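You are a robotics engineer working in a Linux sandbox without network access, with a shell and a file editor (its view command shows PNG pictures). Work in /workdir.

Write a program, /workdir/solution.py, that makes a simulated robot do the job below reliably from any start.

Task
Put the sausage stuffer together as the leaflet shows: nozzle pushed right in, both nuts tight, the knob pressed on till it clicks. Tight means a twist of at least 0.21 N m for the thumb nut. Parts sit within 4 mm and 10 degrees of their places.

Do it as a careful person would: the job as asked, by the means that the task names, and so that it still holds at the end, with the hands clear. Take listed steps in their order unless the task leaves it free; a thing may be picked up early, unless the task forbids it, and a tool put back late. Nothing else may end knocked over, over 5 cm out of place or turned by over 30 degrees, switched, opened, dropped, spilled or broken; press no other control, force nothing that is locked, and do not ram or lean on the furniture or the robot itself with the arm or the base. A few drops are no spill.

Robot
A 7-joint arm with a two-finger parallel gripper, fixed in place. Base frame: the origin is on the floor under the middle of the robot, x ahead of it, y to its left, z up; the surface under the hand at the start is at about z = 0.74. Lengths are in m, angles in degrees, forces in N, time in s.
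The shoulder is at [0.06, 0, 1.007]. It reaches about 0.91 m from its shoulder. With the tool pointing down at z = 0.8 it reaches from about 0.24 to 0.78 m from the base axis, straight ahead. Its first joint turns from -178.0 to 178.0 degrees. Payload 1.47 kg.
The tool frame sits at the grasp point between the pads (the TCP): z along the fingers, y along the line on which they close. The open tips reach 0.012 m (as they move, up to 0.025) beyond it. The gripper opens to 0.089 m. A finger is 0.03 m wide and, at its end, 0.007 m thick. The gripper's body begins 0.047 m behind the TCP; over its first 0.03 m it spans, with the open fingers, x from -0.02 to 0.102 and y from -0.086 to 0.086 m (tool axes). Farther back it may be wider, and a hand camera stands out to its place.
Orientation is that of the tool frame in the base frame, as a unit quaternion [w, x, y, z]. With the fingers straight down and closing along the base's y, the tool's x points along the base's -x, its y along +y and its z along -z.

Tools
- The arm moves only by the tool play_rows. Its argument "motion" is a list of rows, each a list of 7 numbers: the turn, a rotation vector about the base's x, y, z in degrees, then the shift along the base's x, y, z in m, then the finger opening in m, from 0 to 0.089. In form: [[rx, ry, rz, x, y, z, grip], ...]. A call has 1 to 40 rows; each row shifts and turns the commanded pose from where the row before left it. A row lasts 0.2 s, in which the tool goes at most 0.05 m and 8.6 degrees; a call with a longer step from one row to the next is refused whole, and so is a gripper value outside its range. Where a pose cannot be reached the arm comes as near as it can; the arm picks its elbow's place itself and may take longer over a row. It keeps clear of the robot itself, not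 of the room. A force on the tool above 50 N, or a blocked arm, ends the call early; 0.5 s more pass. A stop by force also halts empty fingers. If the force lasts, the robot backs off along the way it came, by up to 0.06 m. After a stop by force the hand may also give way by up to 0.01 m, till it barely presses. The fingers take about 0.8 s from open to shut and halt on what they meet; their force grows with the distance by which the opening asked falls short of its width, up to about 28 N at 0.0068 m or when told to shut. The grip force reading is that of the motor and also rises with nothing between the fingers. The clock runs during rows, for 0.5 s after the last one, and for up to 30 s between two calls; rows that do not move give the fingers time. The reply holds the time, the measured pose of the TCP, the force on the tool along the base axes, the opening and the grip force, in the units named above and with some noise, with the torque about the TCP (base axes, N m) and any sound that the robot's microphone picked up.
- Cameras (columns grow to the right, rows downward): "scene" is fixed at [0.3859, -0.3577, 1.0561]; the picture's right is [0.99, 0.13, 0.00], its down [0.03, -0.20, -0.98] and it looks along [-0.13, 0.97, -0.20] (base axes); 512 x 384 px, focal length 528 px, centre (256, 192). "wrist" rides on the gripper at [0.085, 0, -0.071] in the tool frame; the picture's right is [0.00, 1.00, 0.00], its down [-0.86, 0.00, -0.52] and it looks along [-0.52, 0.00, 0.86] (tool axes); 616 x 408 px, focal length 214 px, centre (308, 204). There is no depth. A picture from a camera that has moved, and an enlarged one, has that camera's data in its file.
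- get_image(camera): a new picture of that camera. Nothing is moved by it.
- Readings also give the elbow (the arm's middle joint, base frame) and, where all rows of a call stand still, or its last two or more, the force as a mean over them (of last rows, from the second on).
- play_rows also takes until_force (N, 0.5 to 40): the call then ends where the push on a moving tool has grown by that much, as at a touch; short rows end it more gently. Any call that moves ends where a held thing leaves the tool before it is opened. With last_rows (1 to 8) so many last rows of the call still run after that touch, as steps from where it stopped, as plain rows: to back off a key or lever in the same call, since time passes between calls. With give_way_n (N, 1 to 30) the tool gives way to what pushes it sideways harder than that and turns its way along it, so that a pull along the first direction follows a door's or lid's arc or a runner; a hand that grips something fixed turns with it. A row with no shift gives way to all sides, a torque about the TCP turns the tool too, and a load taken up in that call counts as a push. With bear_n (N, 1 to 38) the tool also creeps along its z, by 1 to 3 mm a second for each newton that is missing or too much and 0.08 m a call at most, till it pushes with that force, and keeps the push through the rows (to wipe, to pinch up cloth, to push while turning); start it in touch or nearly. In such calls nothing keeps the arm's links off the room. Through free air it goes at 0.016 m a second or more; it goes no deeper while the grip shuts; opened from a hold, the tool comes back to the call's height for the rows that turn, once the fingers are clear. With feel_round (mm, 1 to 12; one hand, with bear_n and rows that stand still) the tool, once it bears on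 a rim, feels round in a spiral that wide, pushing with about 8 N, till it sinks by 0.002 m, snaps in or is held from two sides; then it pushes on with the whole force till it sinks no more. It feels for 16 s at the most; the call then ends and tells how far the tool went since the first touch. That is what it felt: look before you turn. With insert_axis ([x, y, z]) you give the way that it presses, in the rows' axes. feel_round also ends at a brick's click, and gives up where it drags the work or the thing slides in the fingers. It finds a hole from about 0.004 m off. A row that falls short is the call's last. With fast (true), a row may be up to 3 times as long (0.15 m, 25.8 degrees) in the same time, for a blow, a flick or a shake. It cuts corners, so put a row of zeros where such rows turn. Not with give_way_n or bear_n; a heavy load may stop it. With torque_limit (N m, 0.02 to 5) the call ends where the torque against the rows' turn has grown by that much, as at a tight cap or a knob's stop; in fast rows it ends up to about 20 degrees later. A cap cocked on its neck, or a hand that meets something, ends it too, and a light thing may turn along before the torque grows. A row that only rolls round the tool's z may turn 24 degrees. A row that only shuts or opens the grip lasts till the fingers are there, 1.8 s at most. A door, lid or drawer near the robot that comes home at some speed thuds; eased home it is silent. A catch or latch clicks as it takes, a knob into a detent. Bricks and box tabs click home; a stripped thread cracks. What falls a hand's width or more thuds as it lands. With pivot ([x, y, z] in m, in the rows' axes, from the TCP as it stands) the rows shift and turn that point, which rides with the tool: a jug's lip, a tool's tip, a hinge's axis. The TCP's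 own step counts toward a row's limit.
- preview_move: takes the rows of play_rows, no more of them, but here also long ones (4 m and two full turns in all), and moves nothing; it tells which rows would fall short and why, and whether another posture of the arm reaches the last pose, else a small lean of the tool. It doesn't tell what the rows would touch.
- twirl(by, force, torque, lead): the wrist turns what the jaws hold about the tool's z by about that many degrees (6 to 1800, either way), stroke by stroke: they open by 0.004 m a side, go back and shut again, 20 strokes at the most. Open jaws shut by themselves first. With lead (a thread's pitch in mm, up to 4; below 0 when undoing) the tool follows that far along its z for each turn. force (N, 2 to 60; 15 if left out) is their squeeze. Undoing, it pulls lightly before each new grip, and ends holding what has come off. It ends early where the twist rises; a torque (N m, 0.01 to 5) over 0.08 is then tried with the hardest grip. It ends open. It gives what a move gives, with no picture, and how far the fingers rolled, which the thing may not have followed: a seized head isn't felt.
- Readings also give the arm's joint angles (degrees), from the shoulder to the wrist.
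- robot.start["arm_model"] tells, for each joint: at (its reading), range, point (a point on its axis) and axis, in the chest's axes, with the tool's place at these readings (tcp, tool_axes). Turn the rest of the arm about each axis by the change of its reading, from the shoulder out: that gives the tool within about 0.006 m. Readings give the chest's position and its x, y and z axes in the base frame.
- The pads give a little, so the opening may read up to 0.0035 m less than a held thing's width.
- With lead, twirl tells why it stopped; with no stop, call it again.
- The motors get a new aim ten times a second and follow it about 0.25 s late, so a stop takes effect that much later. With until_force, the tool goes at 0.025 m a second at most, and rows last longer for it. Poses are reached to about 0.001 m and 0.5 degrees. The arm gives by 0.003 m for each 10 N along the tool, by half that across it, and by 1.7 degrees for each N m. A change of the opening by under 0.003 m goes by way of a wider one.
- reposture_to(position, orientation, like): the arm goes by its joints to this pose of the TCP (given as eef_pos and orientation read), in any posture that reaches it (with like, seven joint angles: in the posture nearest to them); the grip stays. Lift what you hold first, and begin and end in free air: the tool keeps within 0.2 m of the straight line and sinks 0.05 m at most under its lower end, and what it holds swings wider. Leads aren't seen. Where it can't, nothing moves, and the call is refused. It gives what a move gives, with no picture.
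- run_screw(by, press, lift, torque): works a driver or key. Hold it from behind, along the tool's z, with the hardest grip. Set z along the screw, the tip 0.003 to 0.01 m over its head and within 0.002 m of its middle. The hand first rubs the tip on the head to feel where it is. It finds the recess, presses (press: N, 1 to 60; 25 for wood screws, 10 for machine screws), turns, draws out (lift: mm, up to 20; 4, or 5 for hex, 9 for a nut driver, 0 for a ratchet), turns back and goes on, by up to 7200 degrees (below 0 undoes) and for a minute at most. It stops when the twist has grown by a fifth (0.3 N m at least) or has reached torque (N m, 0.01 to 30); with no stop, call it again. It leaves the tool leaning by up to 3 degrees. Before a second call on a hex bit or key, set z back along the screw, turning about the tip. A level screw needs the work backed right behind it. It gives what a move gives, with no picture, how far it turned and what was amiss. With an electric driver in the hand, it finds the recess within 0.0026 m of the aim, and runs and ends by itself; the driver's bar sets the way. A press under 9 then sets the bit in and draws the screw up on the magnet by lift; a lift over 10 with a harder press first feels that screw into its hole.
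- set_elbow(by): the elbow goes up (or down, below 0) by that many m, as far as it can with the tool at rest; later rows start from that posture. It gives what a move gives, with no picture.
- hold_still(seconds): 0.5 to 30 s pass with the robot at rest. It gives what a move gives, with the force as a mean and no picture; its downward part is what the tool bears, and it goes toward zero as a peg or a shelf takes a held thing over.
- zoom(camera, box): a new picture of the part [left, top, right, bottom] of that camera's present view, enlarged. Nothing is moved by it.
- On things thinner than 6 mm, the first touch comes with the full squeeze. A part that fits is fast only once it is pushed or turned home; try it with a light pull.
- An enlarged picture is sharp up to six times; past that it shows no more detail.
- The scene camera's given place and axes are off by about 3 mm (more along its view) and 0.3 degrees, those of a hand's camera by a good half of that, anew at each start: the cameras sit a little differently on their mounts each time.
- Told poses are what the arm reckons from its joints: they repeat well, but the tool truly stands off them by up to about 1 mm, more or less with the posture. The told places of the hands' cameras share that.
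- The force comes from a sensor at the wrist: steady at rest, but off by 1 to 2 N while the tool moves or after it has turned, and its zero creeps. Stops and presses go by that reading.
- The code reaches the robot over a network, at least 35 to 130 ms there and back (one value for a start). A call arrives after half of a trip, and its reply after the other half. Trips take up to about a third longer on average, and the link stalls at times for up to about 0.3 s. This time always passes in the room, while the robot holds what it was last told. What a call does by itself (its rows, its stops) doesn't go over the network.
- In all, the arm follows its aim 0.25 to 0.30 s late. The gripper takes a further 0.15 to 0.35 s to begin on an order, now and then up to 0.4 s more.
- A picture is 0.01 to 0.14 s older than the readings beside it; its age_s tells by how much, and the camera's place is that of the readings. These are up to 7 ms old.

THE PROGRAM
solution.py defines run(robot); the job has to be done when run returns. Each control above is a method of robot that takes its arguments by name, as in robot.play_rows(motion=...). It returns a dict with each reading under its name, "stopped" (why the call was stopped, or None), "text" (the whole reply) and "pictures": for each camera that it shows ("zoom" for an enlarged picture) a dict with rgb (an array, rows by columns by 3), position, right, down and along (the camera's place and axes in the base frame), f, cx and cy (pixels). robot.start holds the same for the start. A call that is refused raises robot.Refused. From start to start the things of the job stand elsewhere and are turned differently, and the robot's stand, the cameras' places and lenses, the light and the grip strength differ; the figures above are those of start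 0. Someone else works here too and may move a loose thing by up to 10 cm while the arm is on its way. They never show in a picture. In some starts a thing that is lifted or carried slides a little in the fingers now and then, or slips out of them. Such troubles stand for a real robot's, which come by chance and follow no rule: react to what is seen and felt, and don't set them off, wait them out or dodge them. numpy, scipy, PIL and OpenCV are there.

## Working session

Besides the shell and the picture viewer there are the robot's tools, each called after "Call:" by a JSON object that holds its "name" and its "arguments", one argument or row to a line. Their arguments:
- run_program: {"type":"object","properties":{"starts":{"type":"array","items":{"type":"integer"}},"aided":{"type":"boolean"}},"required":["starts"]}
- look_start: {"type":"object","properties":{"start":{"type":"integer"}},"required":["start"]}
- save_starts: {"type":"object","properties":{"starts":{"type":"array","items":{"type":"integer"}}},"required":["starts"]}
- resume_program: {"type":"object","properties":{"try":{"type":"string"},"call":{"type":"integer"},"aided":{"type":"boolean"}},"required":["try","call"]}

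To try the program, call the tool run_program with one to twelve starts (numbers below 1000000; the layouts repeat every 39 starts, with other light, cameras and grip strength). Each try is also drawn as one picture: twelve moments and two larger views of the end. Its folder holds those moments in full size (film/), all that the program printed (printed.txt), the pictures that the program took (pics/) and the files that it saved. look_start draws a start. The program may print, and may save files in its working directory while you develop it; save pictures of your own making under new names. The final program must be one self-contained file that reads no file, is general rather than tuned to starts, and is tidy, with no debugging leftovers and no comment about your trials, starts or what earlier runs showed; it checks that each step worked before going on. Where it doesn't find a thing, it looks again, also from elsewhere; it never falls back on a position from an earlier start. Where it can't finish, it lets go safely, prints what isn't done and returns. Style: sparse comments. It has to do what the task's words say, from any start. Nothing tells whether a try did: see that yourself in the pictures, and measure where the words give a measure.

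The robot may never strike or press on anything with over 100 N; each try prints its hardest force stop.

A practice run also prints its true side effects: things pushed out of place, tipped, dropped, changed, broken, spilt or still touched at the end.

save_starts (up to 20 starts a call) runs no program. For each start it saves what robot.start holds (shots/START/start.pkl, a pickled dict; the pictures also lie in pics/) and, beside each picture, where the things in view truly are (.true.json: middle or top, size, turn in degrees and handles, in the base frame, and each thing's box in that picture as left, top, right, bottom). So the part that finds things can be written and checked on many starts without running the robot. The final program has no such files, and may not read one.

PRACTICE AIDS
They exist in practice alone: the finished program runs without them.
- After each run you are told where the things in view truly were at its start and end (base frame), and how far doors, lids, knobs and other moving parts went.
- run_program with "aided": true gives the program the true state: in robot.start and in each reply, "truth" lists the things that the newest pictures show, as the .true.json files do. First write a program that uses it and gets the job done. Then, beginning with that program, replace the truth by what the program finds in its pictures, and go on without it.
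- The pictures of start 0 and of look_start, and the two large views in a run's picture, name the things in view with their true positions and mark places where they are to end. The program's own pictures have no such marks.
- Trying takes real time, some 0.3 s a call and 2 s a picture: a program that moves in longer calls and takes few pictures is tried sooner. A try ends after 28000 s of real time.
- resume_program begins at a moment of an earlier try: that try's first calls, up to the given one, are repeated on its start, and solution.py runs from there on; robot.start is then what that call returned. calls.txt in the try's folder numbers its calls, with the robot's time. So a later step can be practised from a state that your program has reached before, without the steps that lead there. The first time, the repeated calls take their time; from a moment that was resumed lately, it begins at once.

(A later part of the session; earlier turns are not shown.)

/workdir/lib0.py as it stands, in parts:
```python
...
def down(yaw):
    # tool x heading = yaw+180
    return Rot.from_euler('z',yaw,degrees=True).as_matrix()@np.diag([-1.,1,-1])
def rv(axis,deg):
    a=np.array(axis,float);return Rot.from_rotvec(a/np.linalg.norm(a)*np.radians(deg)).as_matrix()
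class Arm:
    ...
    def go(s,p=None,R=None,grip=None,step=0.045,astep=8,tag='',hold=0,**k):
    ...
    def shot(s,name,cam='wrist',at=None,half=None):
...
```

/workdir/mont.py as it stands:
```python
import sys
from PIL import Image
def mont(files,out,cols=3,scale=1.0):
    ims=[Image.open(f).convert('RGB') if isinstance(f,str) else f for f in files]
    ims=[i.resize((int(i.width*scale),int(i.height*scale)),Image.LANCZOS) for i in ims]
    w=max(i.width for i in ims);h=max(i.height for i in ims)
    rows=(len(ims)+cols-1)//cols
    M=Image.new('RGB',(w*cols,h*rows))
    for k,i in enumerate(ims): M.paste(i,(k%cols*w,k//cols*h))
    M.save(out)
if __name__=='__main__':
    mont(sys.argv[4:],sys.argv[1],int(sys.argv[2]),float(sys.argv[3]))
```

View /workdir/tmp/m.png

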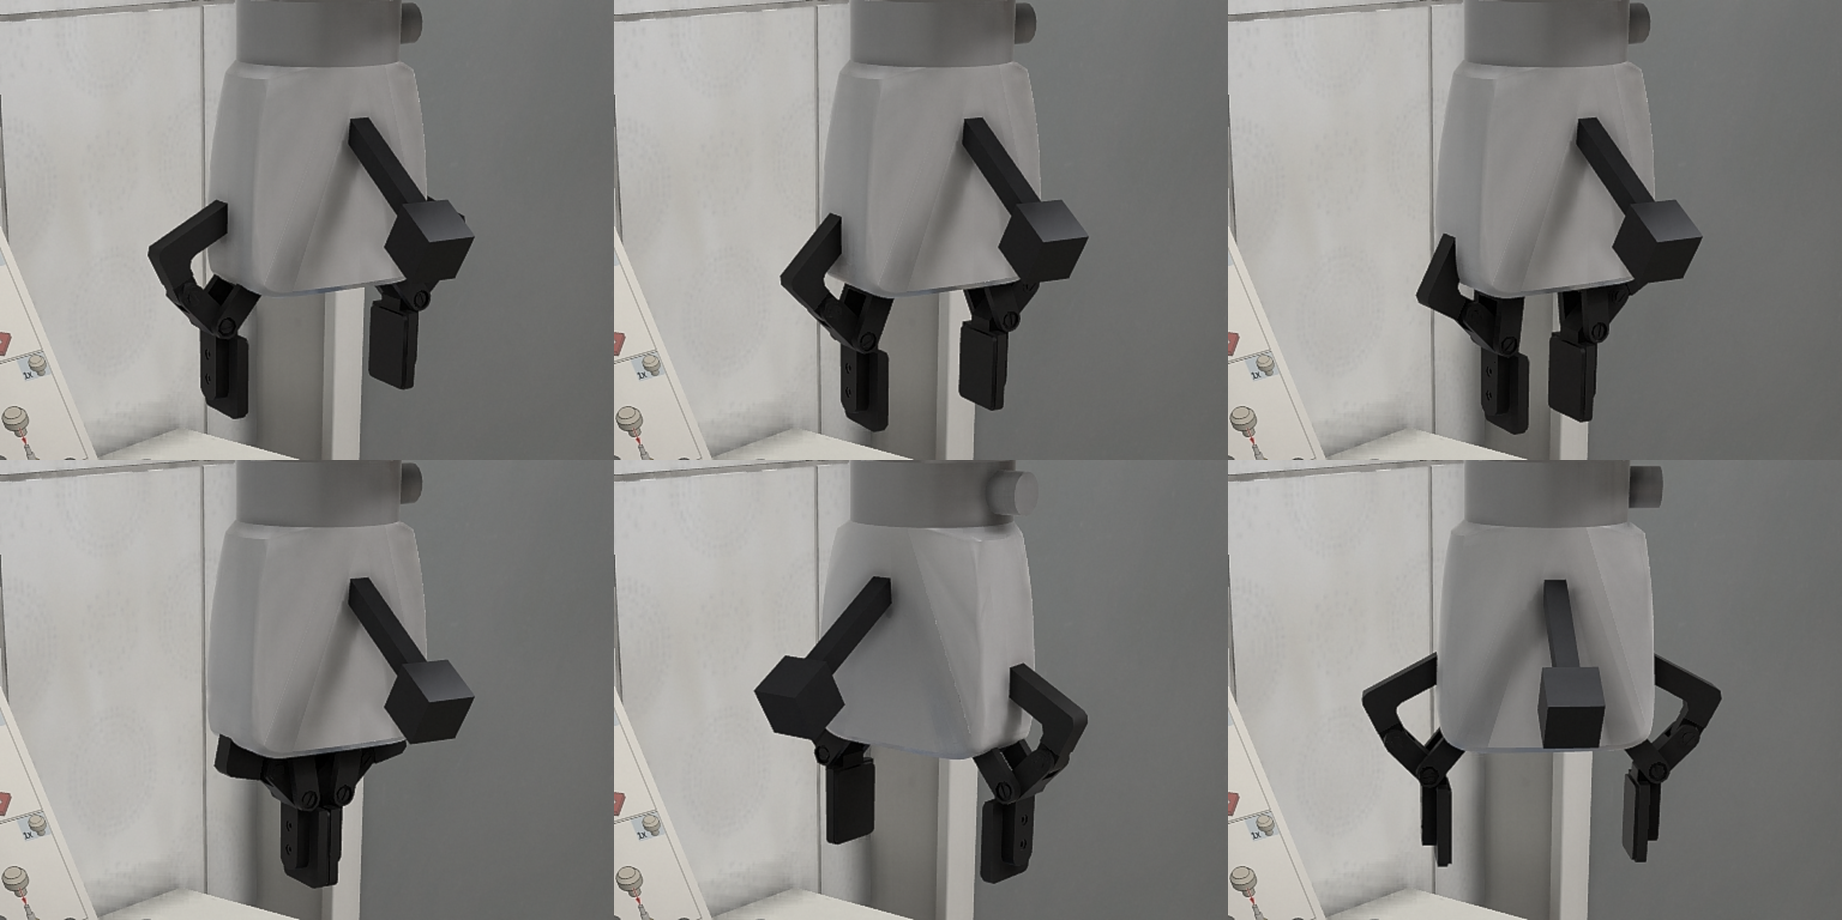

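View /workdir/tmp/m2.png

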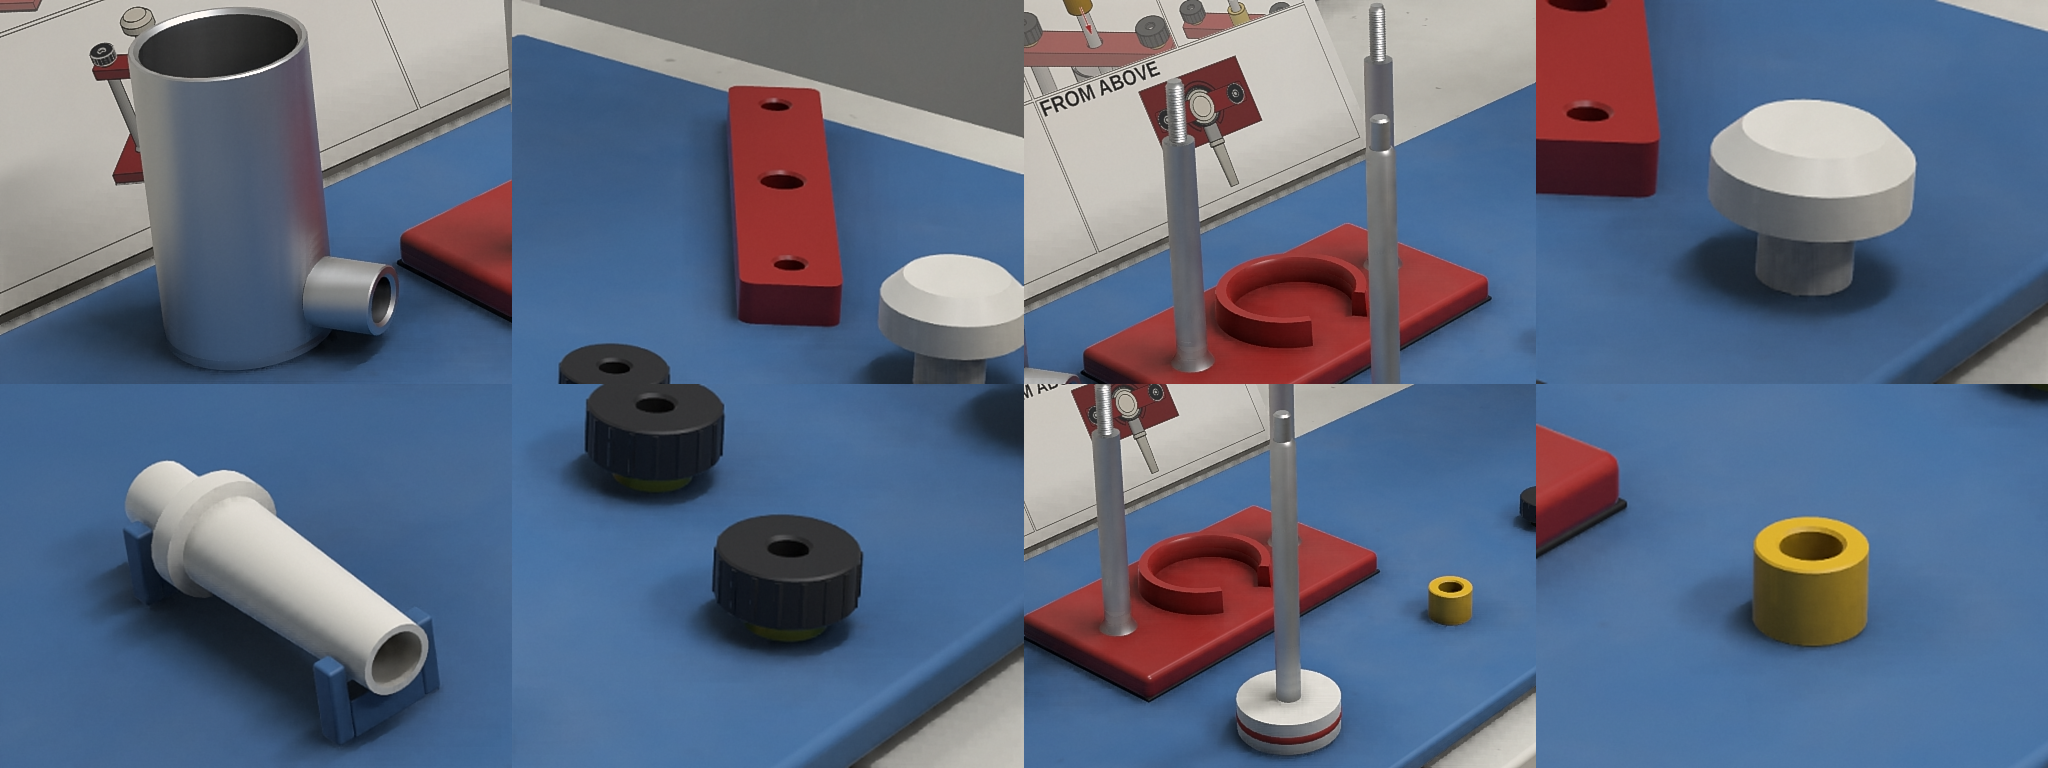

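View /workdir/tmp/m3.png

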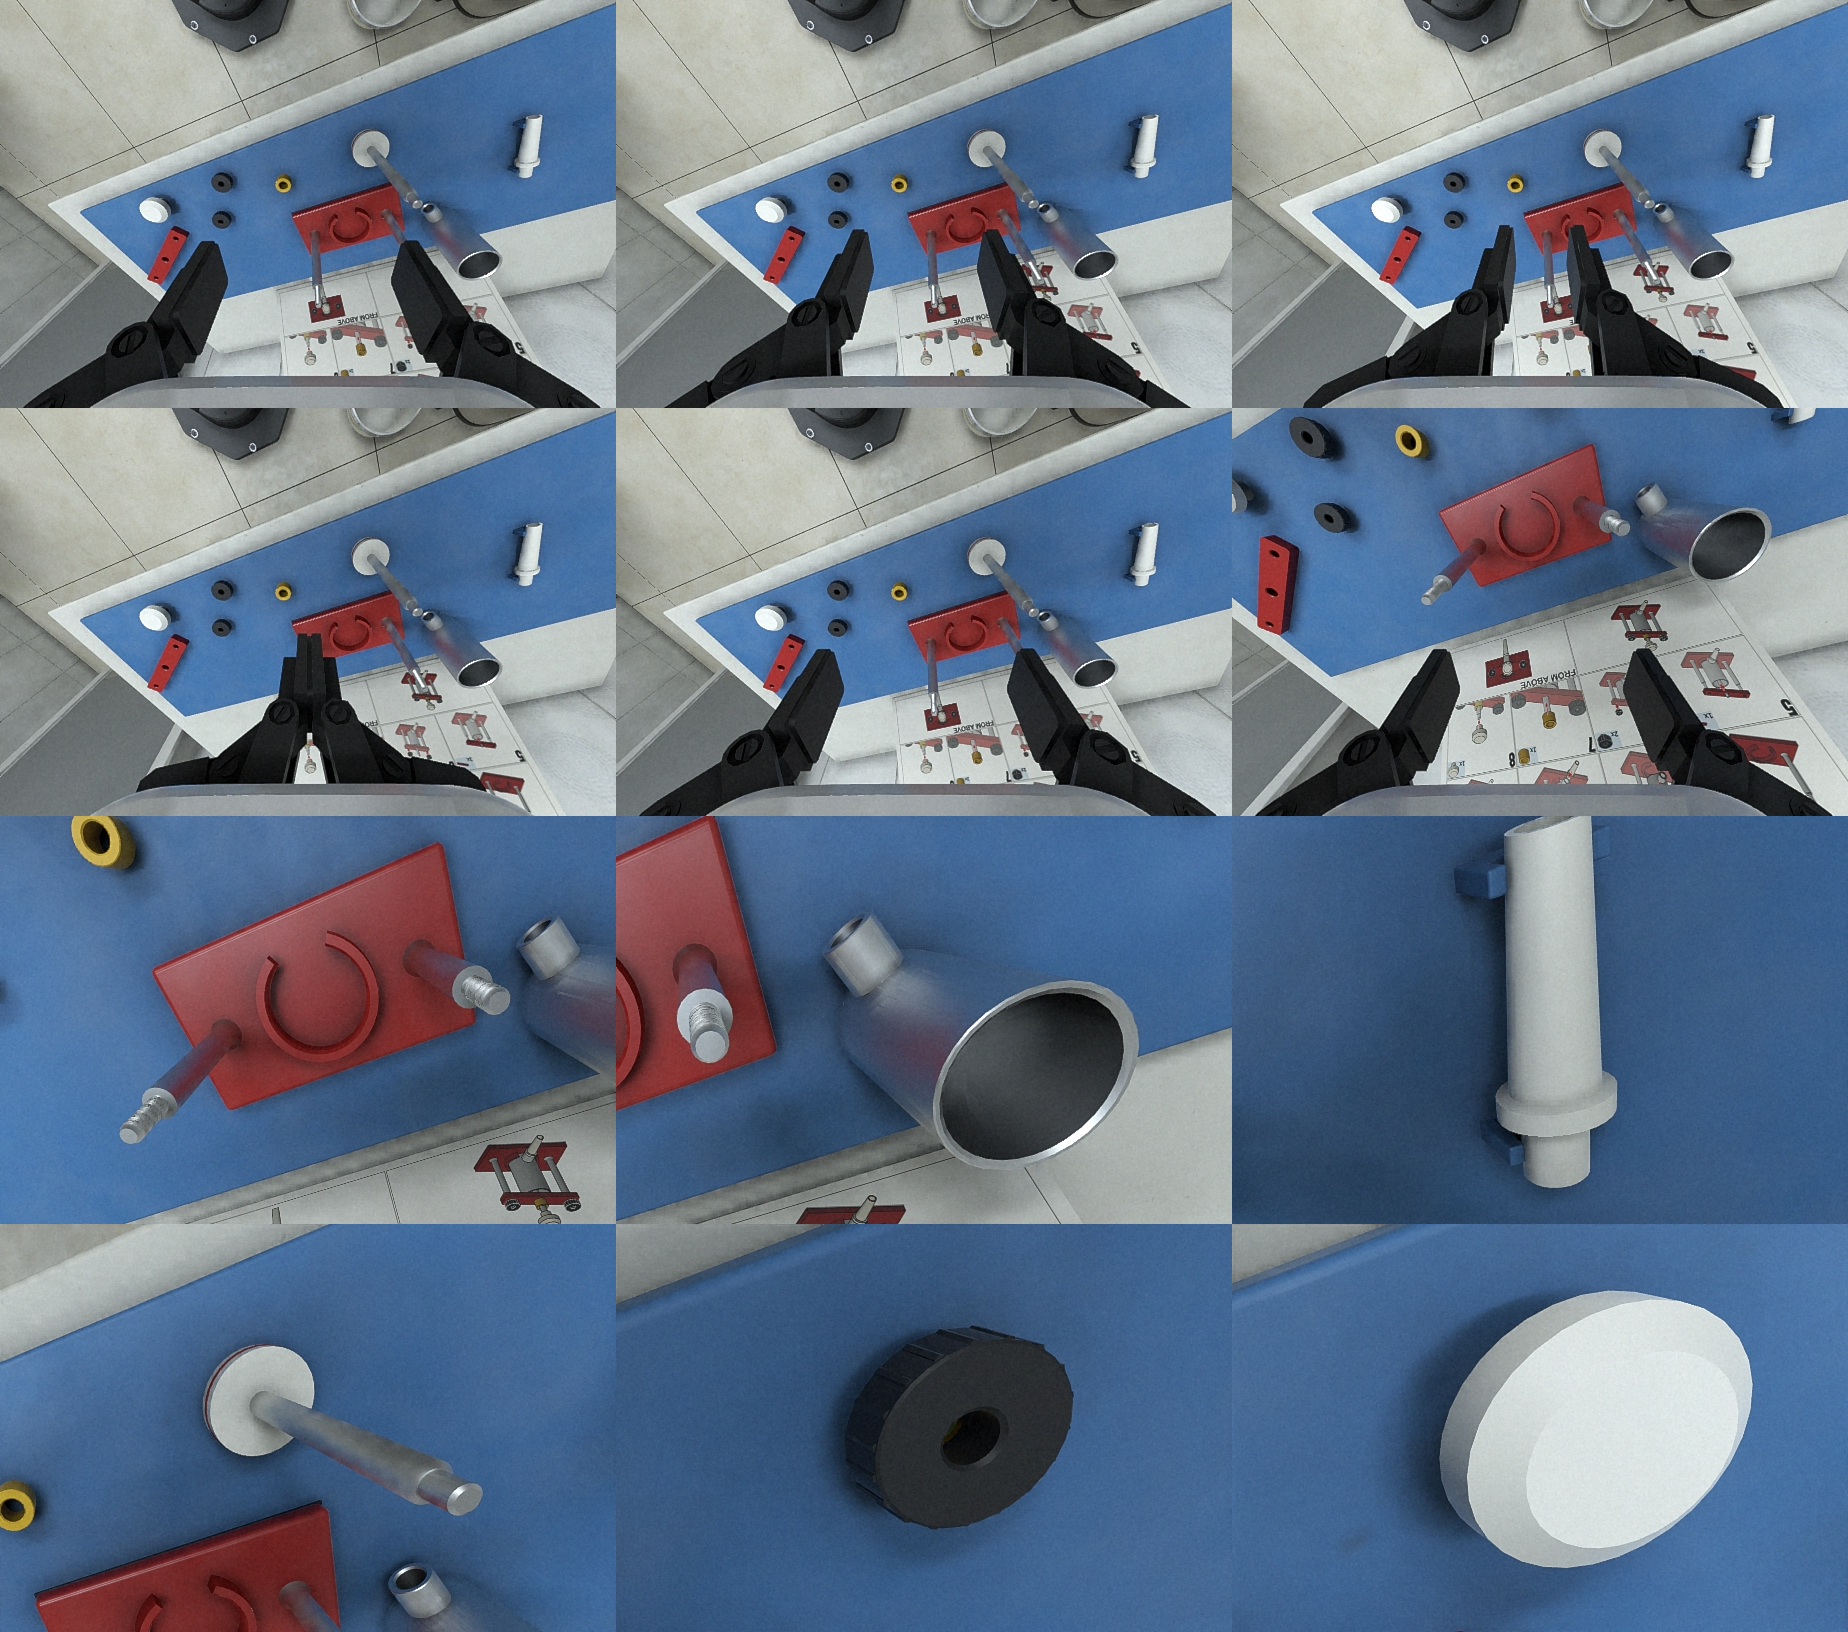

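```bash
cd /workdir; cat > rect.py <<'E'
import numpy as np, cv2, pickle
def proj(c,P):
    d=P-c['position']; z=d@c['along']
    return np.stack([c['cx']+c['f']*(d@c['right'])/z,c['cy']+c['f']*(d@c['down'])/z],-1)
def rect(c,o,ex,ey,xr,yr,s,grid=5,gain=1):
    xs=np.arange(xr[0],xr[1],1/s);ys=np.arange(yr[1],yr[0],-1/s)
    X,Y=np.meshgrid(xs,ys);P=np.array(o)+(X[...,None]*np.array(ex)+Y[...,None]*np.array(ey))/1000
    uv=proj(c,P).astype(np.float32)-0.5
    im=cv2.remap(c['rgb'],uv[...,0],uv[...,1],cv2.INTER_CUBIC)
    im=np.clip(255*(im/255.)**(1/gain),0,255).astype(np.uint8)
    ov=im.copy()
    for x in range(int(np.ceil(xr[0]/grid))*grid,xr[1],grid):
        u=int((x-xr[0])*s);cv2.line(ov,(u,0),(u,len(ys)),(0,255,0),1)
    for y in range(int(np.ceil(yr[0]/grid))*grid,yr[1],grid):
        v=int((yr[1]-y)*s);cv2.line(ov,(0,v),(len(xs),v),(0,255,0),1)
    im=cv2.addWeighted(im,.78,ov,.22,0)
    for x in range(int(np.ceil(xr[0]/grid/2))*grid*2,xr[1],grid*2):cv2.putText(im,str(x),(int((x-xr[0])*s),12),0,.4,(255,255,0),1)
    for y in range(int(np.ceil(yr[0]/grid/2))*grid*2,yr[1],grid*2):cv2.putText(im,str(y),(0,int((yr[1]-y)*s)),0,.4,(255,255,0),1)
    return im
def side(c,o,*a,**k):
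    d=np.array(o)-c['position'];d[2]=0;d/=np.linalg.norm(d)
    return rect(c,o,[d[1],-d[0],0],[0,0,1],*a,**k)
E
cat > t.py <<'E'
from rect import *
from mont import mont
from PIL import Image
import json
def L(i):
    c=json.load(open(f'runs/002_start0/pics/{i:03d}_zoom.json'));c={k:np.array(v) for k,v in c.items()};c['rgb']=np.array(Image.open(f'runs/002_start0/pics/{i:03d}_zoom.png').convert('RGB'));return c
P=lambda n:pickle.load(open(f'runs/005_start4/{n}.pkl','rb'))['pic']
ims=[side(P('barrel_s'),[.275,.678,.754],(-45,65),(-15,125),4.5),
side(P('piston_s'),[.219,.503,.754],(-40,40),(-15,175),3.4),
side(P('frame_s'),[.346-.046,.544+.046,.754],(-40,40),(-5,160),3.9),
side(P('knob_s'),[.447,.24,.754],(-28,28),(-8,48),9),
side(P('nut_s'),[.36,.325,.754],(-28,28),(-8,48),9,gain=1.8),
side(P('ring_s'),[.322,.412,.754],(-28,28),(-8,48),9)]
mont([Image.fromarray(i) for i in ims],'tmp/m.png',3)
s=.7071
ims=[rect(P('frame_z'),[.346,.544,.768],[s,-s,0],[s,s,0],(-100,100),(-60,60),4.2),
rect(P('nozzle_z'),[.124,.704,.771],[s,s,0],[-s,s,0],(-52,52),(-25,25),8),
rect(P('crossbar_z'),[.569,.262,.767],[.9848,-.1736,0],[.1736,.9848,0],(-90,90),(-25,25),4.7),
side(P('gripS5'),[.25,.42,1.0],(-95,95),(-30,110),3.6)]
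mont([Image.fromarray(i) for i in ims],'tmp/m2.png',2)
E
python3 t.py
```

```text
(no output)
```

View /workdir/tmp/m.png

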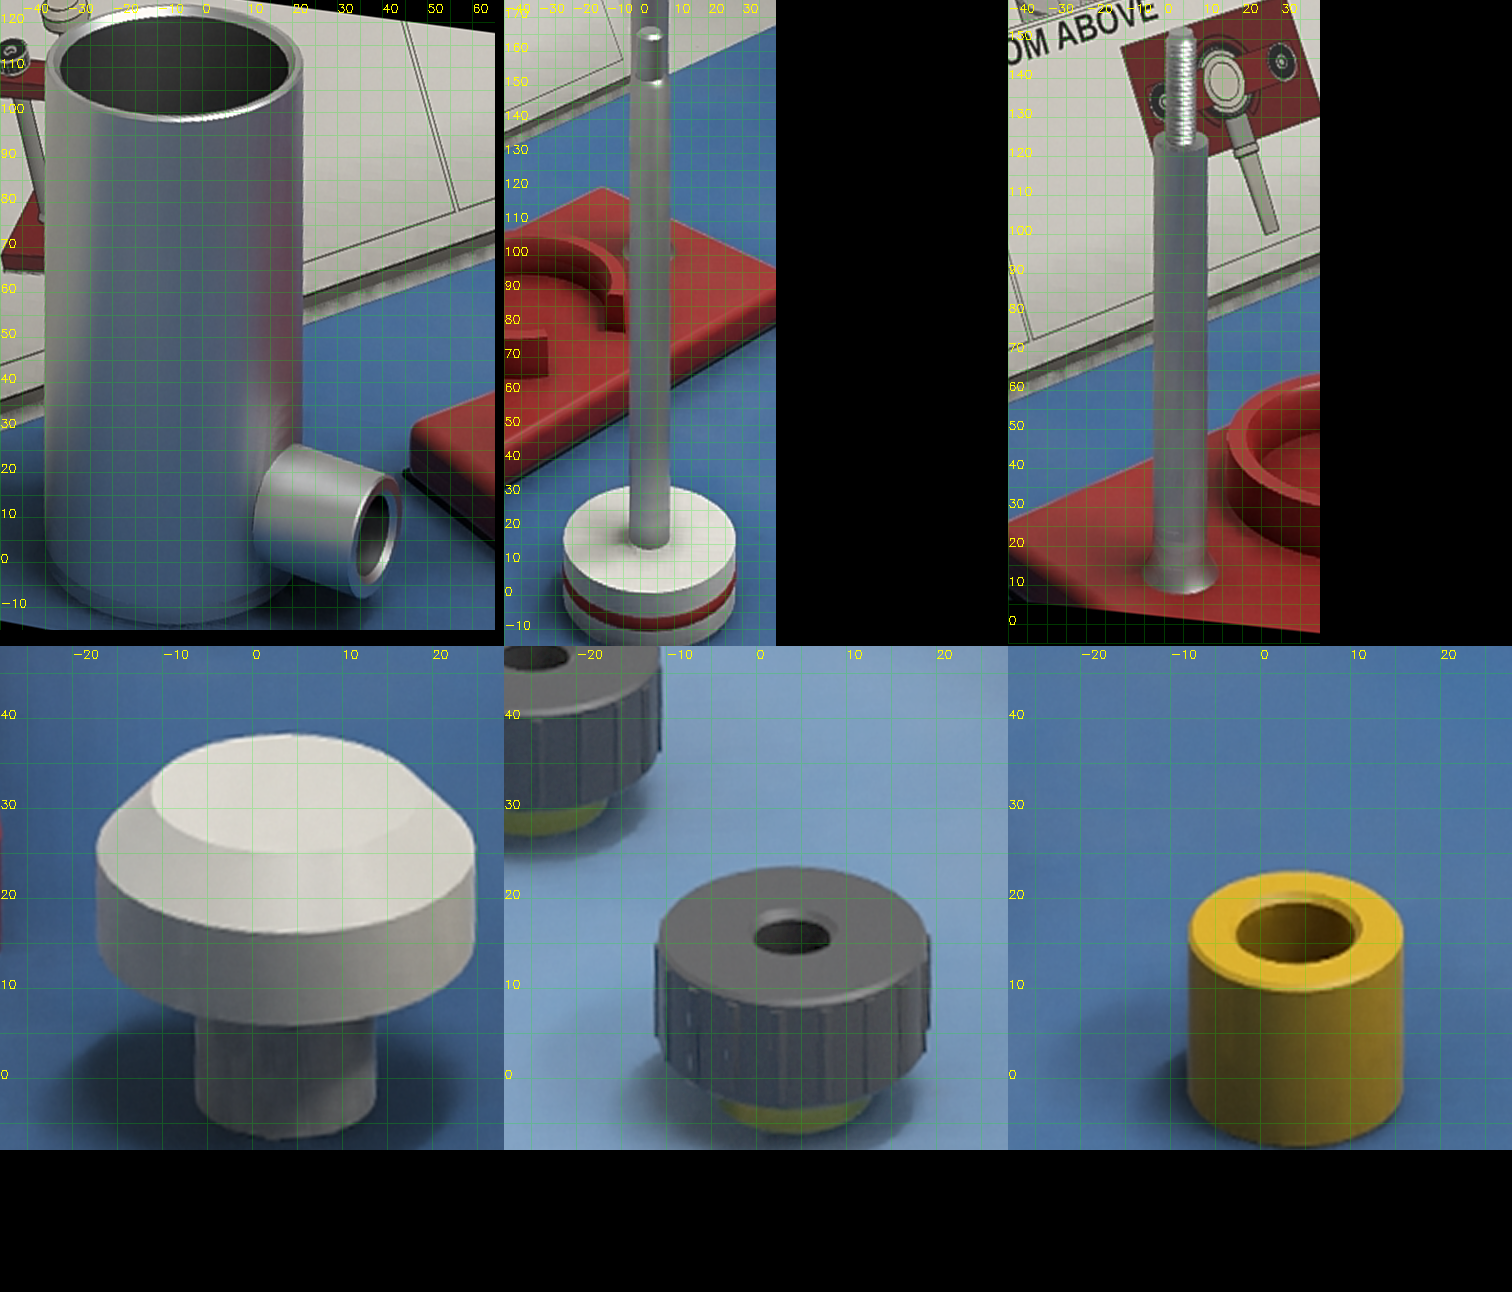

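View /workdir/tmp/m2.png

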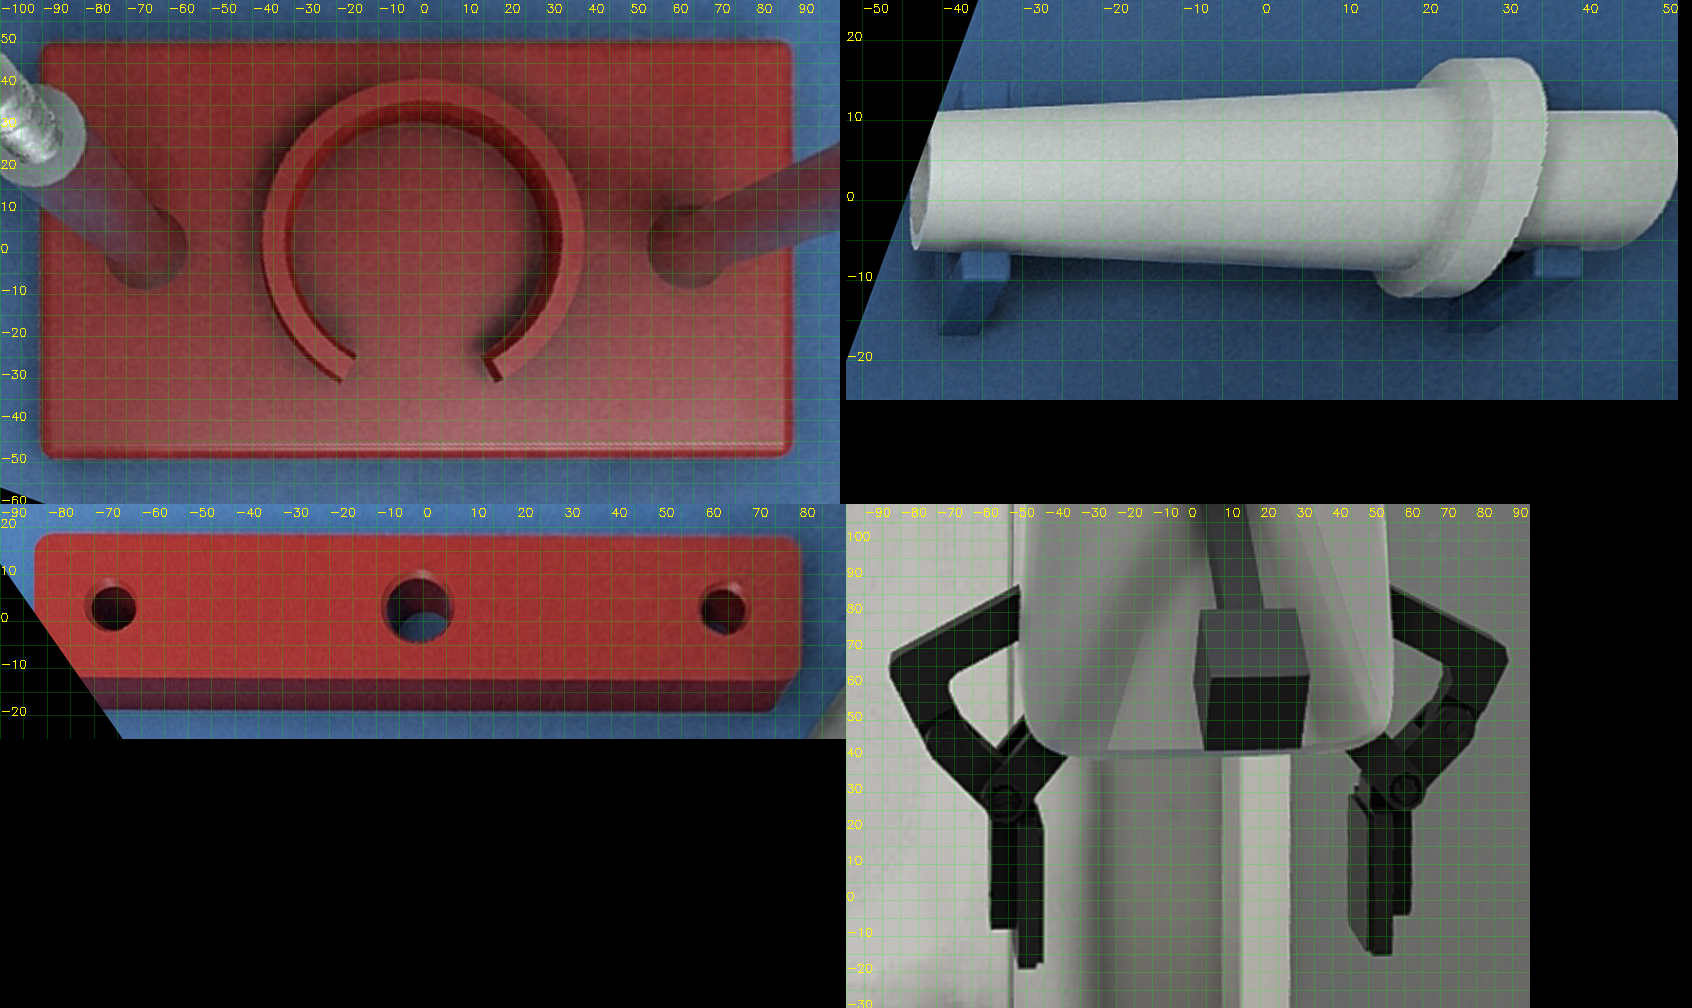

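```bash
cd /workdir
cat > e2.py <<'E'
Z=0.754
def run(robot):
    a=Arm(robot); T=robot.start['truth']
    def g(n,i=0): return [t for t in T if n in t['name']][i]
    def c(n,i=0): return np.array(g(n,i)['centre'][:2])
    def U(d): return np.array([np.cos(np.radians(d)),np.sin(np.radians(d))])
    F=np.array([0.3461,0.4737]);fy=-45; ex=U(fy);ey=U(fy+90)
    def turn(yaw):
        cur=np.degrees(np.arctan2(-a.R[1,0],-a.R[0,0]))
        while True:
            d=(yaw-a.yaw); s=np.clip(d,-120,120); a.yaw+=s; a.go(R=down(a.yaw),astep=23)
            if abs(d)<=120: break
    a.yaw=0
    a.go([0.35,0.4,1.06]); turn(-45)
    a.shot('ov')
    # barrel
    b=g('barrel'); B=c('barrel')+0.011*U(b['yaw']+90)
    a.go([*B,1.0]); turn(-20-90+45); a.go([*B,0.90],hold=1); a.shot('b0')
    a.go([*B,Z+0.105]); a.go(grip=0.0,tag='close'); a.shot('b1')
    a.go([*B,1.035]); a.shot('b2'); a.go([*F,1.035]); turn(-45-90+45)
    a.go([*F,Z+0.105+0.035],hold=2); a.shot('b3'); a.shot('b3s','scene',[*F,Z+0.06],0.07)
    a.go([*F,Z+0.105+0.010],step=0.004,until_force=8,tag='insert'); a.shot('b4s','scene',[*F,Z+0.06],0.07)
    a.go(grip=0.075,tag='open'); a.go([*F,0.98]); a.shot('b5')
    # nozzle
    turn(-135)
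    def tilt(yaw,t): return rv([*U(yaw+90),0],t)@down(yaw)
    Rn=tilt(-135,35); print(Rn)
    N=c('nozzle')-0.008*ey
    a.go([*N,0.98]); a.go(R=Rn,grip=0.045); back=-Rn[:,2]
    P=np.array([*N,Z+0.017])+back*0.008
    a.go(P+[0,0,0.05],hold=1); a.shot('n0'); a.go(P+[0,0,.004],step=.01,until_force=8); a.go(grip=0,tag='close'); a.shot('n1'); a.shot('n1s','scene',P,0.07)
    off=a.p-np.array([*c('nozzle'),Z+0.017])
    a.go(a.p+[0,0,0.04]); a.shot('n2')
    pre=np.array([*(F-ey*(0.051+0.044+0.008)),Z+0.014+0.020])+off
    a.go([*pre[:2],a.p[2]+0.03]); a.go(pre,hold=2); a.shot('n3'); a.shot('n3z',at=[*(F-ey*0.055),Z+0.034],half=.035); a.shot('n3s','scene',[*(F-ey*0.055),Z+0.034],0.04)
E
cat lib0.py e2.py > solution.py
```

```text
(no output)
```

Call:
{"name": "run_program", "arguments": {
  "starts": [13],
  "aided": true
}}

```text
start 13: the program ran to its end; ended at 48 s after 38 calls; force stops 0; side effects: stuffer nozzle is still touched; picture: runs/006_start13/film.png
truly, at the start (base frame, m): stuffer barrel middle [0.275, 0.608, 0.809], turned -20.0 degrees; stuffer nozzle middle [0.124, 0.634, 0.771], turned -45.0 degrees; stuffer piston middle [0.444, 0.287, 0.837], turned 57.0 degrees; stuffer crossbar middle [0.609, 0.282, 0.76], turned -43.0 degrees; stop ring middle [0.471, 0.421, 0.763], turned -91.0 degrees; thumb nut middle [0.291, 0.361, 0.763], turned -84.0 degrees; thumb nut middle [0.403, 0.231, 0.763], turned 66.0 degrees; palm knob middle [0.515, 0.214, 0.771], turned -33.0 degrees
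truly, at the end (base frame, m): stuffer barrel middle [0.275, 0.618, 0.809], turned -5.0 degrees; stuffer nozzle middle [0.273, 0.4, 0.786], turned -45.0 degrees; stuffer piston middle [0.444, 0.287, 0.837], turned 57.0 degrees; stuffer crossbar middle [0.609, 0.282, 0.76], turned -43.0 degrees; stop ring middle [0.471, 0.421, 0.763], turned -91.0 degrees; thumb nut middle [0.291, 0.361, 0.763], turned -84.0 degrees; thumb nut middle [0.403, 0.231, 0.763], turned 66.0 degrees; palm knob middle [0.515, 0.214, 0.771], turned -33.0 degrees; long blue board middle [0.325, 0.453, 0.756], turned -45.0 degrees; stuffer frame middle [0.346, 0.474, 0.83], turned -45.0 degrees; sausage stuffer leaflet middle [0.577, 0.599, 0.873], turned -45.0 degrees; long green board middle [0.496, 0.624, 0.536], turned -45.0 degrees
 [240.0, -140.0]"]
 t 29.4 p [0.3463, 0.4741, 0.98] err [0.2 0.4 0. ] aerr [ 0.11  0.04 -0.33] F [0.4, 0.1, 0.5] M [-0.01, 0.06, 0.01] g 0.0748 0.1 q [104.6, 24.8, -56.0, 94.1, 21.5, 72.6, 0.0] None ["joints allow a turn about the tool's z of: [200.0, -180.0]"]
[[ 5.79227965e-01  7.07106781e-01  4.05579788e-01]
 [ 5.79227965e-01 -7.07106781e-01  4.05579788e-01]
 [ 5.73576436e-01  5.48296623e-17 -8.19152044e-01]]
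 t 32.3 p [0.1204, 0.628, 0.9794] err [ 2.1 -0.3 -0.6] aerr [ 0.11  0.04 -0.23] F [0.2, -0.1, 0.6] M [0.01, 0.02, 0.01] g 0.0748 0.0 q [111.6, 39.9, -44.1, 68.4, 27.0, 81.6, 25.9] None ["joints allow a turn about the tool's z of: [160.0, -210.0]"]
 t 35.1 p [0.1188, 0.6287, 0.9799] err [ 0.5  0.4 -0.1] aerr [-0.1   0.12 -0.3 ] F [0.0, -0.2, 0.2] M [0.02, 0.0, 0.01] g 0.0448 0.0 q [131.3, 20.9, -45.8, 106.4, -16.6, 34.6, 57.7] None ["joints allow a turn about the tool's z of: [90.0, -240.0]"]
 t 36.7 p [0.116, 0.6251, 0.8269] err [ 0.9  0.  -0.7] aerr [-0.1   0.12 -0.3 ] F [0.2, -0.2, 0.4] M [0.01, 0.01, 0.03] g 0.0448 0.0 q [126.1, 36.5, -40.6, 113.3, -14.8, 14.9, 65.1] None ["joints allow a turn about the tool's z of: [100.0, -270.0]"]
 t 39.5 p [0.1155, 0.6249, 0.7818] err [ 0.4 -0.2  0.2] aerr [-0.15  0.22 -0.29] F [-0.3, -0.7, 1.6] M [-0.03, 0.02, 0.01] g 0.0448 0.3 q [124.5, 42.6, -38.9, 112.8, -13.7, 9.9, 67.2] None ["joints allow a turn about the tool's z of: [110.0, -280.0]"]
close t 41.3 p [0.1159, 0.6249, 0.7833] err [ 0.8 -0.2  1.7] aerr [-0.01  0.2   0.16] F [0.0, -1.0, 4.3] M [-0.02, 0.03, 0.02] g 0.0193 28.2 q [124.4, 42.3, -38.9, 113.0, -14.0, 9.6, 66.8] None ['mean force: [0.11, -0.84, 3.32]', "joints allow a turn about the tool's z of: [110.0, -280.0]"]
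 t 42.8 p [0.1153, 0.625, 0.8211] err [ 0.2 -0.1 -0.5] aerr [-0.15  0.15  0.23] F [-0.1, 0.2, -0.1] M [-0.03, 0.0, -0.01] g 0.0193 27.6 q [125.9, 37.1, -40.3, 113.5, -14.9, 13.8, 65.2] None ["joints allow a turn about the tool's z of: [100.0, -270.0]"]
 t 45.3 p [0.2648, 0.3913, 0.8505] err [ 0.4 -0.7 -1.1] aerr [-0.05  0.19  0.26] F [-0.1, -0.2, 0.0] M [0.02, 0.0, 0.0] g 0.0193 27.3 q [161.8, 16.4, -102.1, 157.3, -35.5, -9.3, 55.7] None ["joints allow a turn about the tool's z of: [320.0, -270.0]"]
 t 46.7 p [0.2645, 0.3917, 0.7987] err [ 0.1 -0.3  0.1] aerr [-0.11  0.16  0.13] F [0.4, -0.1, -0.2] M [0.01, 0.06, 0.03] g 0.0193 28.0 q [133.1, 27.0, -71.9, 156.9, -30.8, -22.4, 57.9] None ['mean force: [0.03, 0.14, -0.5]', "joints allow a turn about the tool's z of: [250.0, -100.0]"]
```

```bash
cd /workdir; cut -c1-260 runs/006_start13/printed.txt | head -16; cd runs/006_start13; python3 ../../mont.py ../../tmp/m.png 4 0.75 ov.png b0.png b1.png b2.png b3.png b4s.png n0.png n1.png n1s.png n3.png n3z.png n3s.png
```

```text
 t 2.2 p [0.3506, 0.3994, 1.0601] err [ 0.6 -0.6  0.1] aerr [-0.11  0.   -0.11] F [0.8, -0.5, 0.4] M [0.05, 0.1, -0.01] g 0.0888 0.1 q [96.8, 4.0, -44.5, 98.2, 2.8, 79.0, -128.0] None ["joints allow a turn about the tool's z of: [340.0, -40.0]"]
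 t 3.2 p [0.3496, 0.3994, 1.0594] err [-0.4 -0.6 -0.6] aerr [-0.11  0.04 -0.39] F [0.2, 0.0, 0.1] M [-0.04, 0.02, -0.01] g 0.0888 0.2 q [95.9, 3.8, -43.4, 98.5, 2.6, 78.9, -82.6] None ["joints allow a turn about the tool's z of: [300.0, -90.0]"]
 t 6.1 p [0.2785, 0.6181, 1.0002] err [-0.3 -0.2  0.2] aerr [-0.11  0.04 -0.03] F [0.3, 0.1, 0.2] M [-0.03, 0.03, -0.02] g 0.0888 0.1 q [88.0, 45.6, -36.5, 51.5, 25.2, 89.3, -74.6] None ["joints allow a turn about the tool's z of: [260.0, -110.0]"]
 t 7.7 p [0.2777, 0.6177, 0.9995] err [-1.1 -0.6 -0.5] aerr [-0.1   0.06  0.  ] F [0.8, -0.3, 0.5] M [-0.01, 0.08, -0.01] g 0.0888 0.0 q [89.1, 45.8, -38.4, 52.1, 26.5, 89.2, -55.3] None ["joints allow a turn about the tool's z of: [240.0, -130.0]"]
 t 9.2 p [0.2786, 0.6182, 0.8997] err [-0.2 -0.1 -0.3] aerr [-0.1   0.06  0.  ] F [0.7, 0.0, 0.5] M [-0.05, 0.08, 0.0] g 0.0888 0.0 q [93.9, 47.0, -38.7, 68.4, 28.4, 73.8, -58.4] None ["joints allow a turn about the tool's z of: [240.0, -130.0]"]
 t 11.0 p [0.2788, 0.6182, 0.86] err [ 0.  -0.1  1. ] aerr [0. 0. 0.] F [1.0, 0.6, 0.3] M [-0.13, 0.13, -0.01] g 0.0888 0.1 q [94.9, 49.5, -39.0, 71.6, 30.8, 69.2, -59.9] None ["joints allow a turn about the tool's z of: [240.0, -130.0]"]
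close t 13.8 p [0.2785, 0.6182, 0.8599] err [-0.3 -0.1  0.9] aerr [ 0.04 -0.16  0.  ] F [1.7, 0.3, 1.8] M [-0.04, 0.01, -0.01] g 0.0577 27.4 q [95.0, 49.4, -39.1, 71.8, 30.8, 69.0, -59.8] None ['mean force: [0.84, 0.29, 0.49]', "joints allow a turn about the t
 t 16.1 p [0.2775, 0.6182, 1.0343] err [-1.3 -0.1 -0.7] aerr [ 0.19 -0.12  0.07] F [0.8, -0.2, 0.6] M [-0.01, 0.1, -0.01] g 0.0045 0.1 q [84.6, 47.7, -35.8, 41.0, 25.8, 96.4, -53.3] stopped in row 4: the held thing left the tool; the commanded pose is now the 
 t 18.6 p [0.347, 0.4734, 1.0348] err [ 0.9 -0.3 -0.2] aerr [-0.16 -0.04 -0.  ] F [0.7, -0.2, 0.4] M [-0.02, 0.08, 0.0] g 0.0 22.7 q [95.5, 19.6, -44.9, 86.9, 13.9, 79.1, -65.4] None ["joints allow a turn about the tool's z of: [260.0, -110.0]"]
 t 19.6 p [0.3469, 0.4739, 1.0349] err [ 0.8  0.2 -0.1] aerr [ 0.   -0.16 -0.16] F [0.6, -0.3, 0.6] M [-0.02, 0.06, 0.01] g 0.0 23.1 q [97.1, 20.3, -47.2, 86.6, 14.9, 79.5, -40.8] None ["joints allow a turn about the tool's z of: [240.0, -140.0]"]
 t 21.5 p [0.3471, 0.4735, 0.8935] err [ 1.  -0.2 -0.5] aerr [ 0.   -0.16 -0.  ] F [0.6, 0.2, 0.4] M [-0.09, 0.07, 0.0] g 0.0 22.2 q [97.9, 26.8, -45.4, 102.9, 21.7, 59.3, -45.7] None ['mean force: [1.03, 0.33, 0.04]', "joints allow a turn about the tool's z o
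insert t 24.8 p [0.3467, 0.4735, 0.8689] err [ 0.6 -0.2 -0.1] aerr [ 0.   -0.16 -0.  ] F [0.7, 0.3, 0.2] M [-0.03, 0.09, -0.01] g 0.0 22.7 q [96.8, 28.5, -43.7, 104.6, 23.2, 56.1, -46.6] None ["joints allow a turn about the tool's z of: [240.0, -140.0]"]
open t 26.9 p [0.3468, 0.4734, 0.8688] err [ 0.7 -0.3 -0.2] aerr [ 0.  0. -0.] F [0.6, 0.4, -0.2] M [-0.06, 0.08, -0.01] g 0.0748 0.1 q [96.5, 28.6, -43.5, 104.3, 23.3, 56.4, -46.7] None ['mean force: [0.22, 0.08, -0.14]', "joints allow a turn about the tool's
 t 28.1 p [0.3471, 0.4733, 0.9803] err [ 1.  -0.4  0.3] aerr [ 0.  0. -0.] F [0.2, 0.2, 0.2] M [-0.02, 0.04, -0.01] g 0.0748 0.1 q [98.7, 21.6, -47.7, 94.5, 16.7, 71.3, -42.4] None ["joints allow a turn about the tool's z of: [240.0, -140.0]"]
 t 29.4 p [0.3463, 0.4741, 0.98] err [0.2 0.4 0. ] aerr [ 0.11  0.04 -0.33] F [0.4, 0.1, 0.5] M [-0.01, 0.06, 0.01] g 0.0748 0.1 q [104.6, 24.8, -56.0, 94.1, 21.5, 72.6, 0.0] None ["joints allow a turn about the tool's z of: [200.0, -180.0]"]
[[ 5.79227965e-01  7.07106781e-01  4.05579788e-01]
```

View /workdir/tmp/m.png

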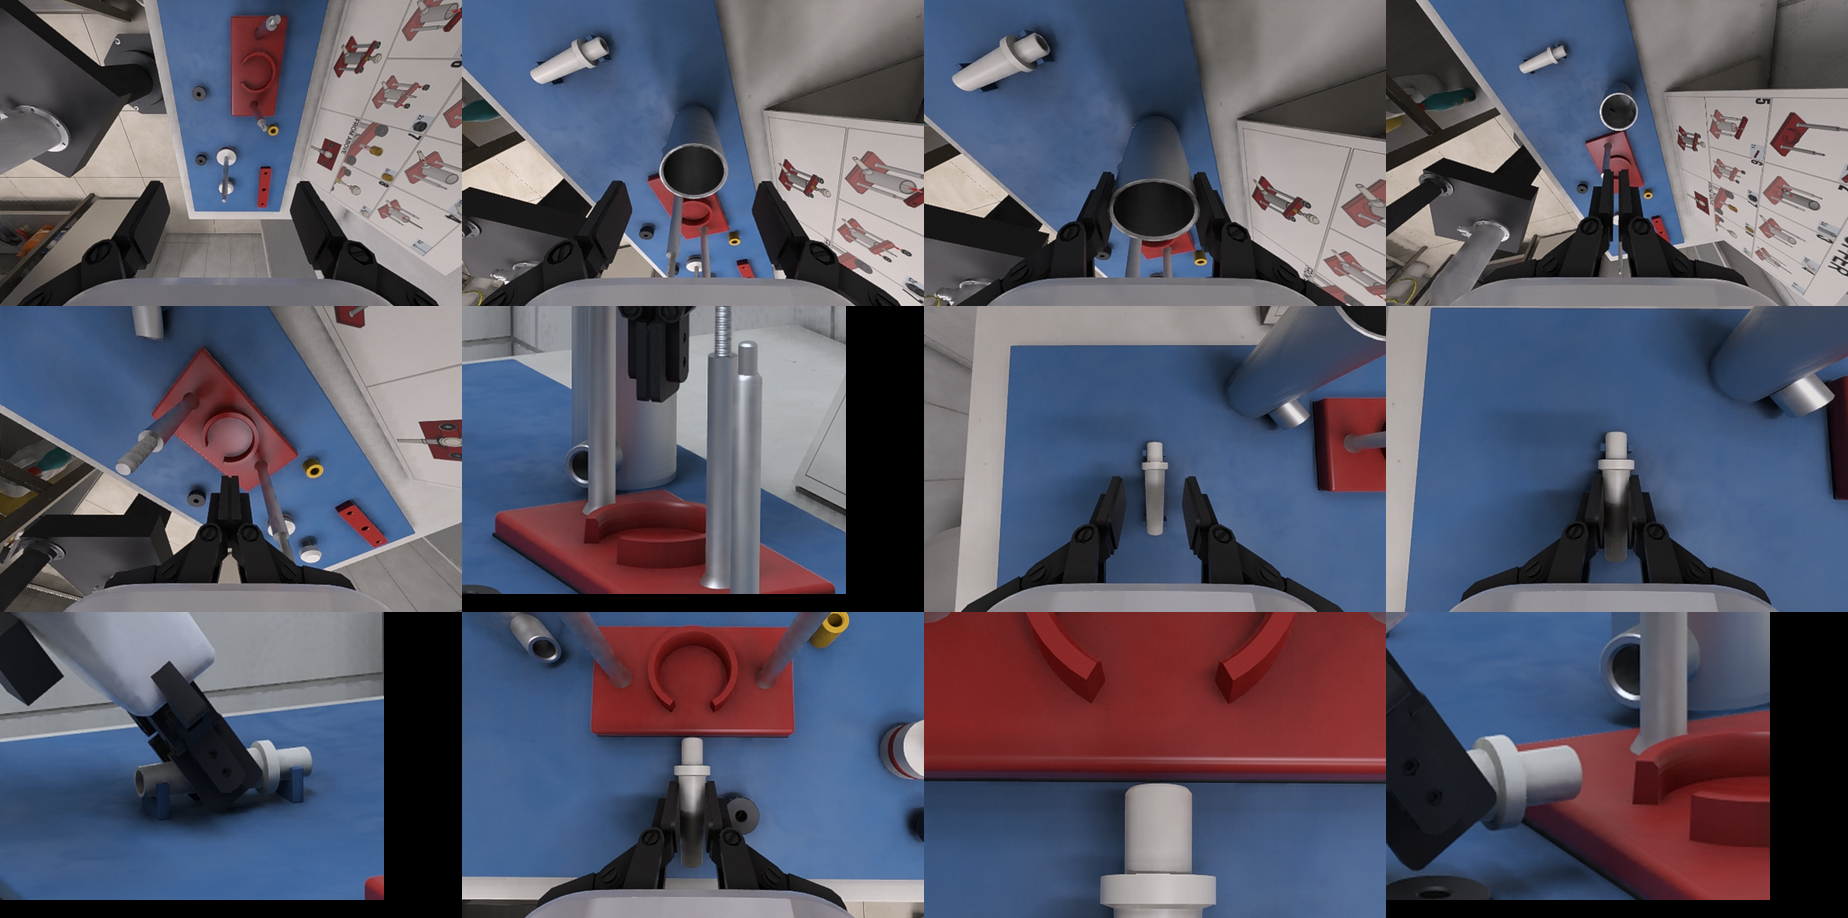

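```bash
cd /workdir; sed -n 8p runs/006_start13/printed.txt; cat runs/006_start13/calls.txt | cut -c1-200 | head -14; ls runs/006_start13/film
cat > e2b.py <<'E'
Z=0.754
def run(robot):
    a=Arm(robot)
    a.grip=0
    p=a.p.copy()
    for i in range(10):
        a.go(a.p+[0,0,0.012],tag='lift')
        if i%3==0: a.shot(f's{i}','scene',a.p-[0,0,.05],0.08)
    a.go(p+[0,0,0.02]);a.go(p+[0,0,0.12]);a.go(p+[0,0,0.02]);a.go(p+[0,0,0.17])
E
cat lib0.py e2b.py > solution.py
```

```text
 t 16.1 p [0.2775, 0.6182, 1.0343] err [-1.3 -0.1 -0.7] aerr [ 0.19 -0.12  0.07] F [0.8, -0.2, 0.6] M [-0.01, 0.1, -0.01] g 0.0045 0.1 q [84.6, 47.7, -35.8, 41.0, 25.8, 96.4, -53.3] stopped in row 4: the held thing left the tool; the commanded pose is now the measured one ["joints allow a turn about the tool's z of: [230.0, -130.0]", 'stopped in row 4: the held thing left the tool; the commanded pose is now the measured one']
1 2.2 s play_rows
2 3.2 s play_rows
3 3.4 s get_image
4 6.1 s play_rows
5 7.7 s play_rows
6 9.2 s play_rows
7 9.3 s get_image
8 11.0 s play_rows
9 13.8 s play_rows
10 13.9 s get_image
11 16.1 s play_rows
12 16.2 s get_image
13 18.6 s play_rows
14 19.6 s play_rows
00_0s.png
01_6s.png
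02_6s.png
03_14s.png
04_20s.png
05_25s.png
06_25s.png
07_32s.png
08_39s.png
09_45s.png
10_45s.png
11_48s.png
```

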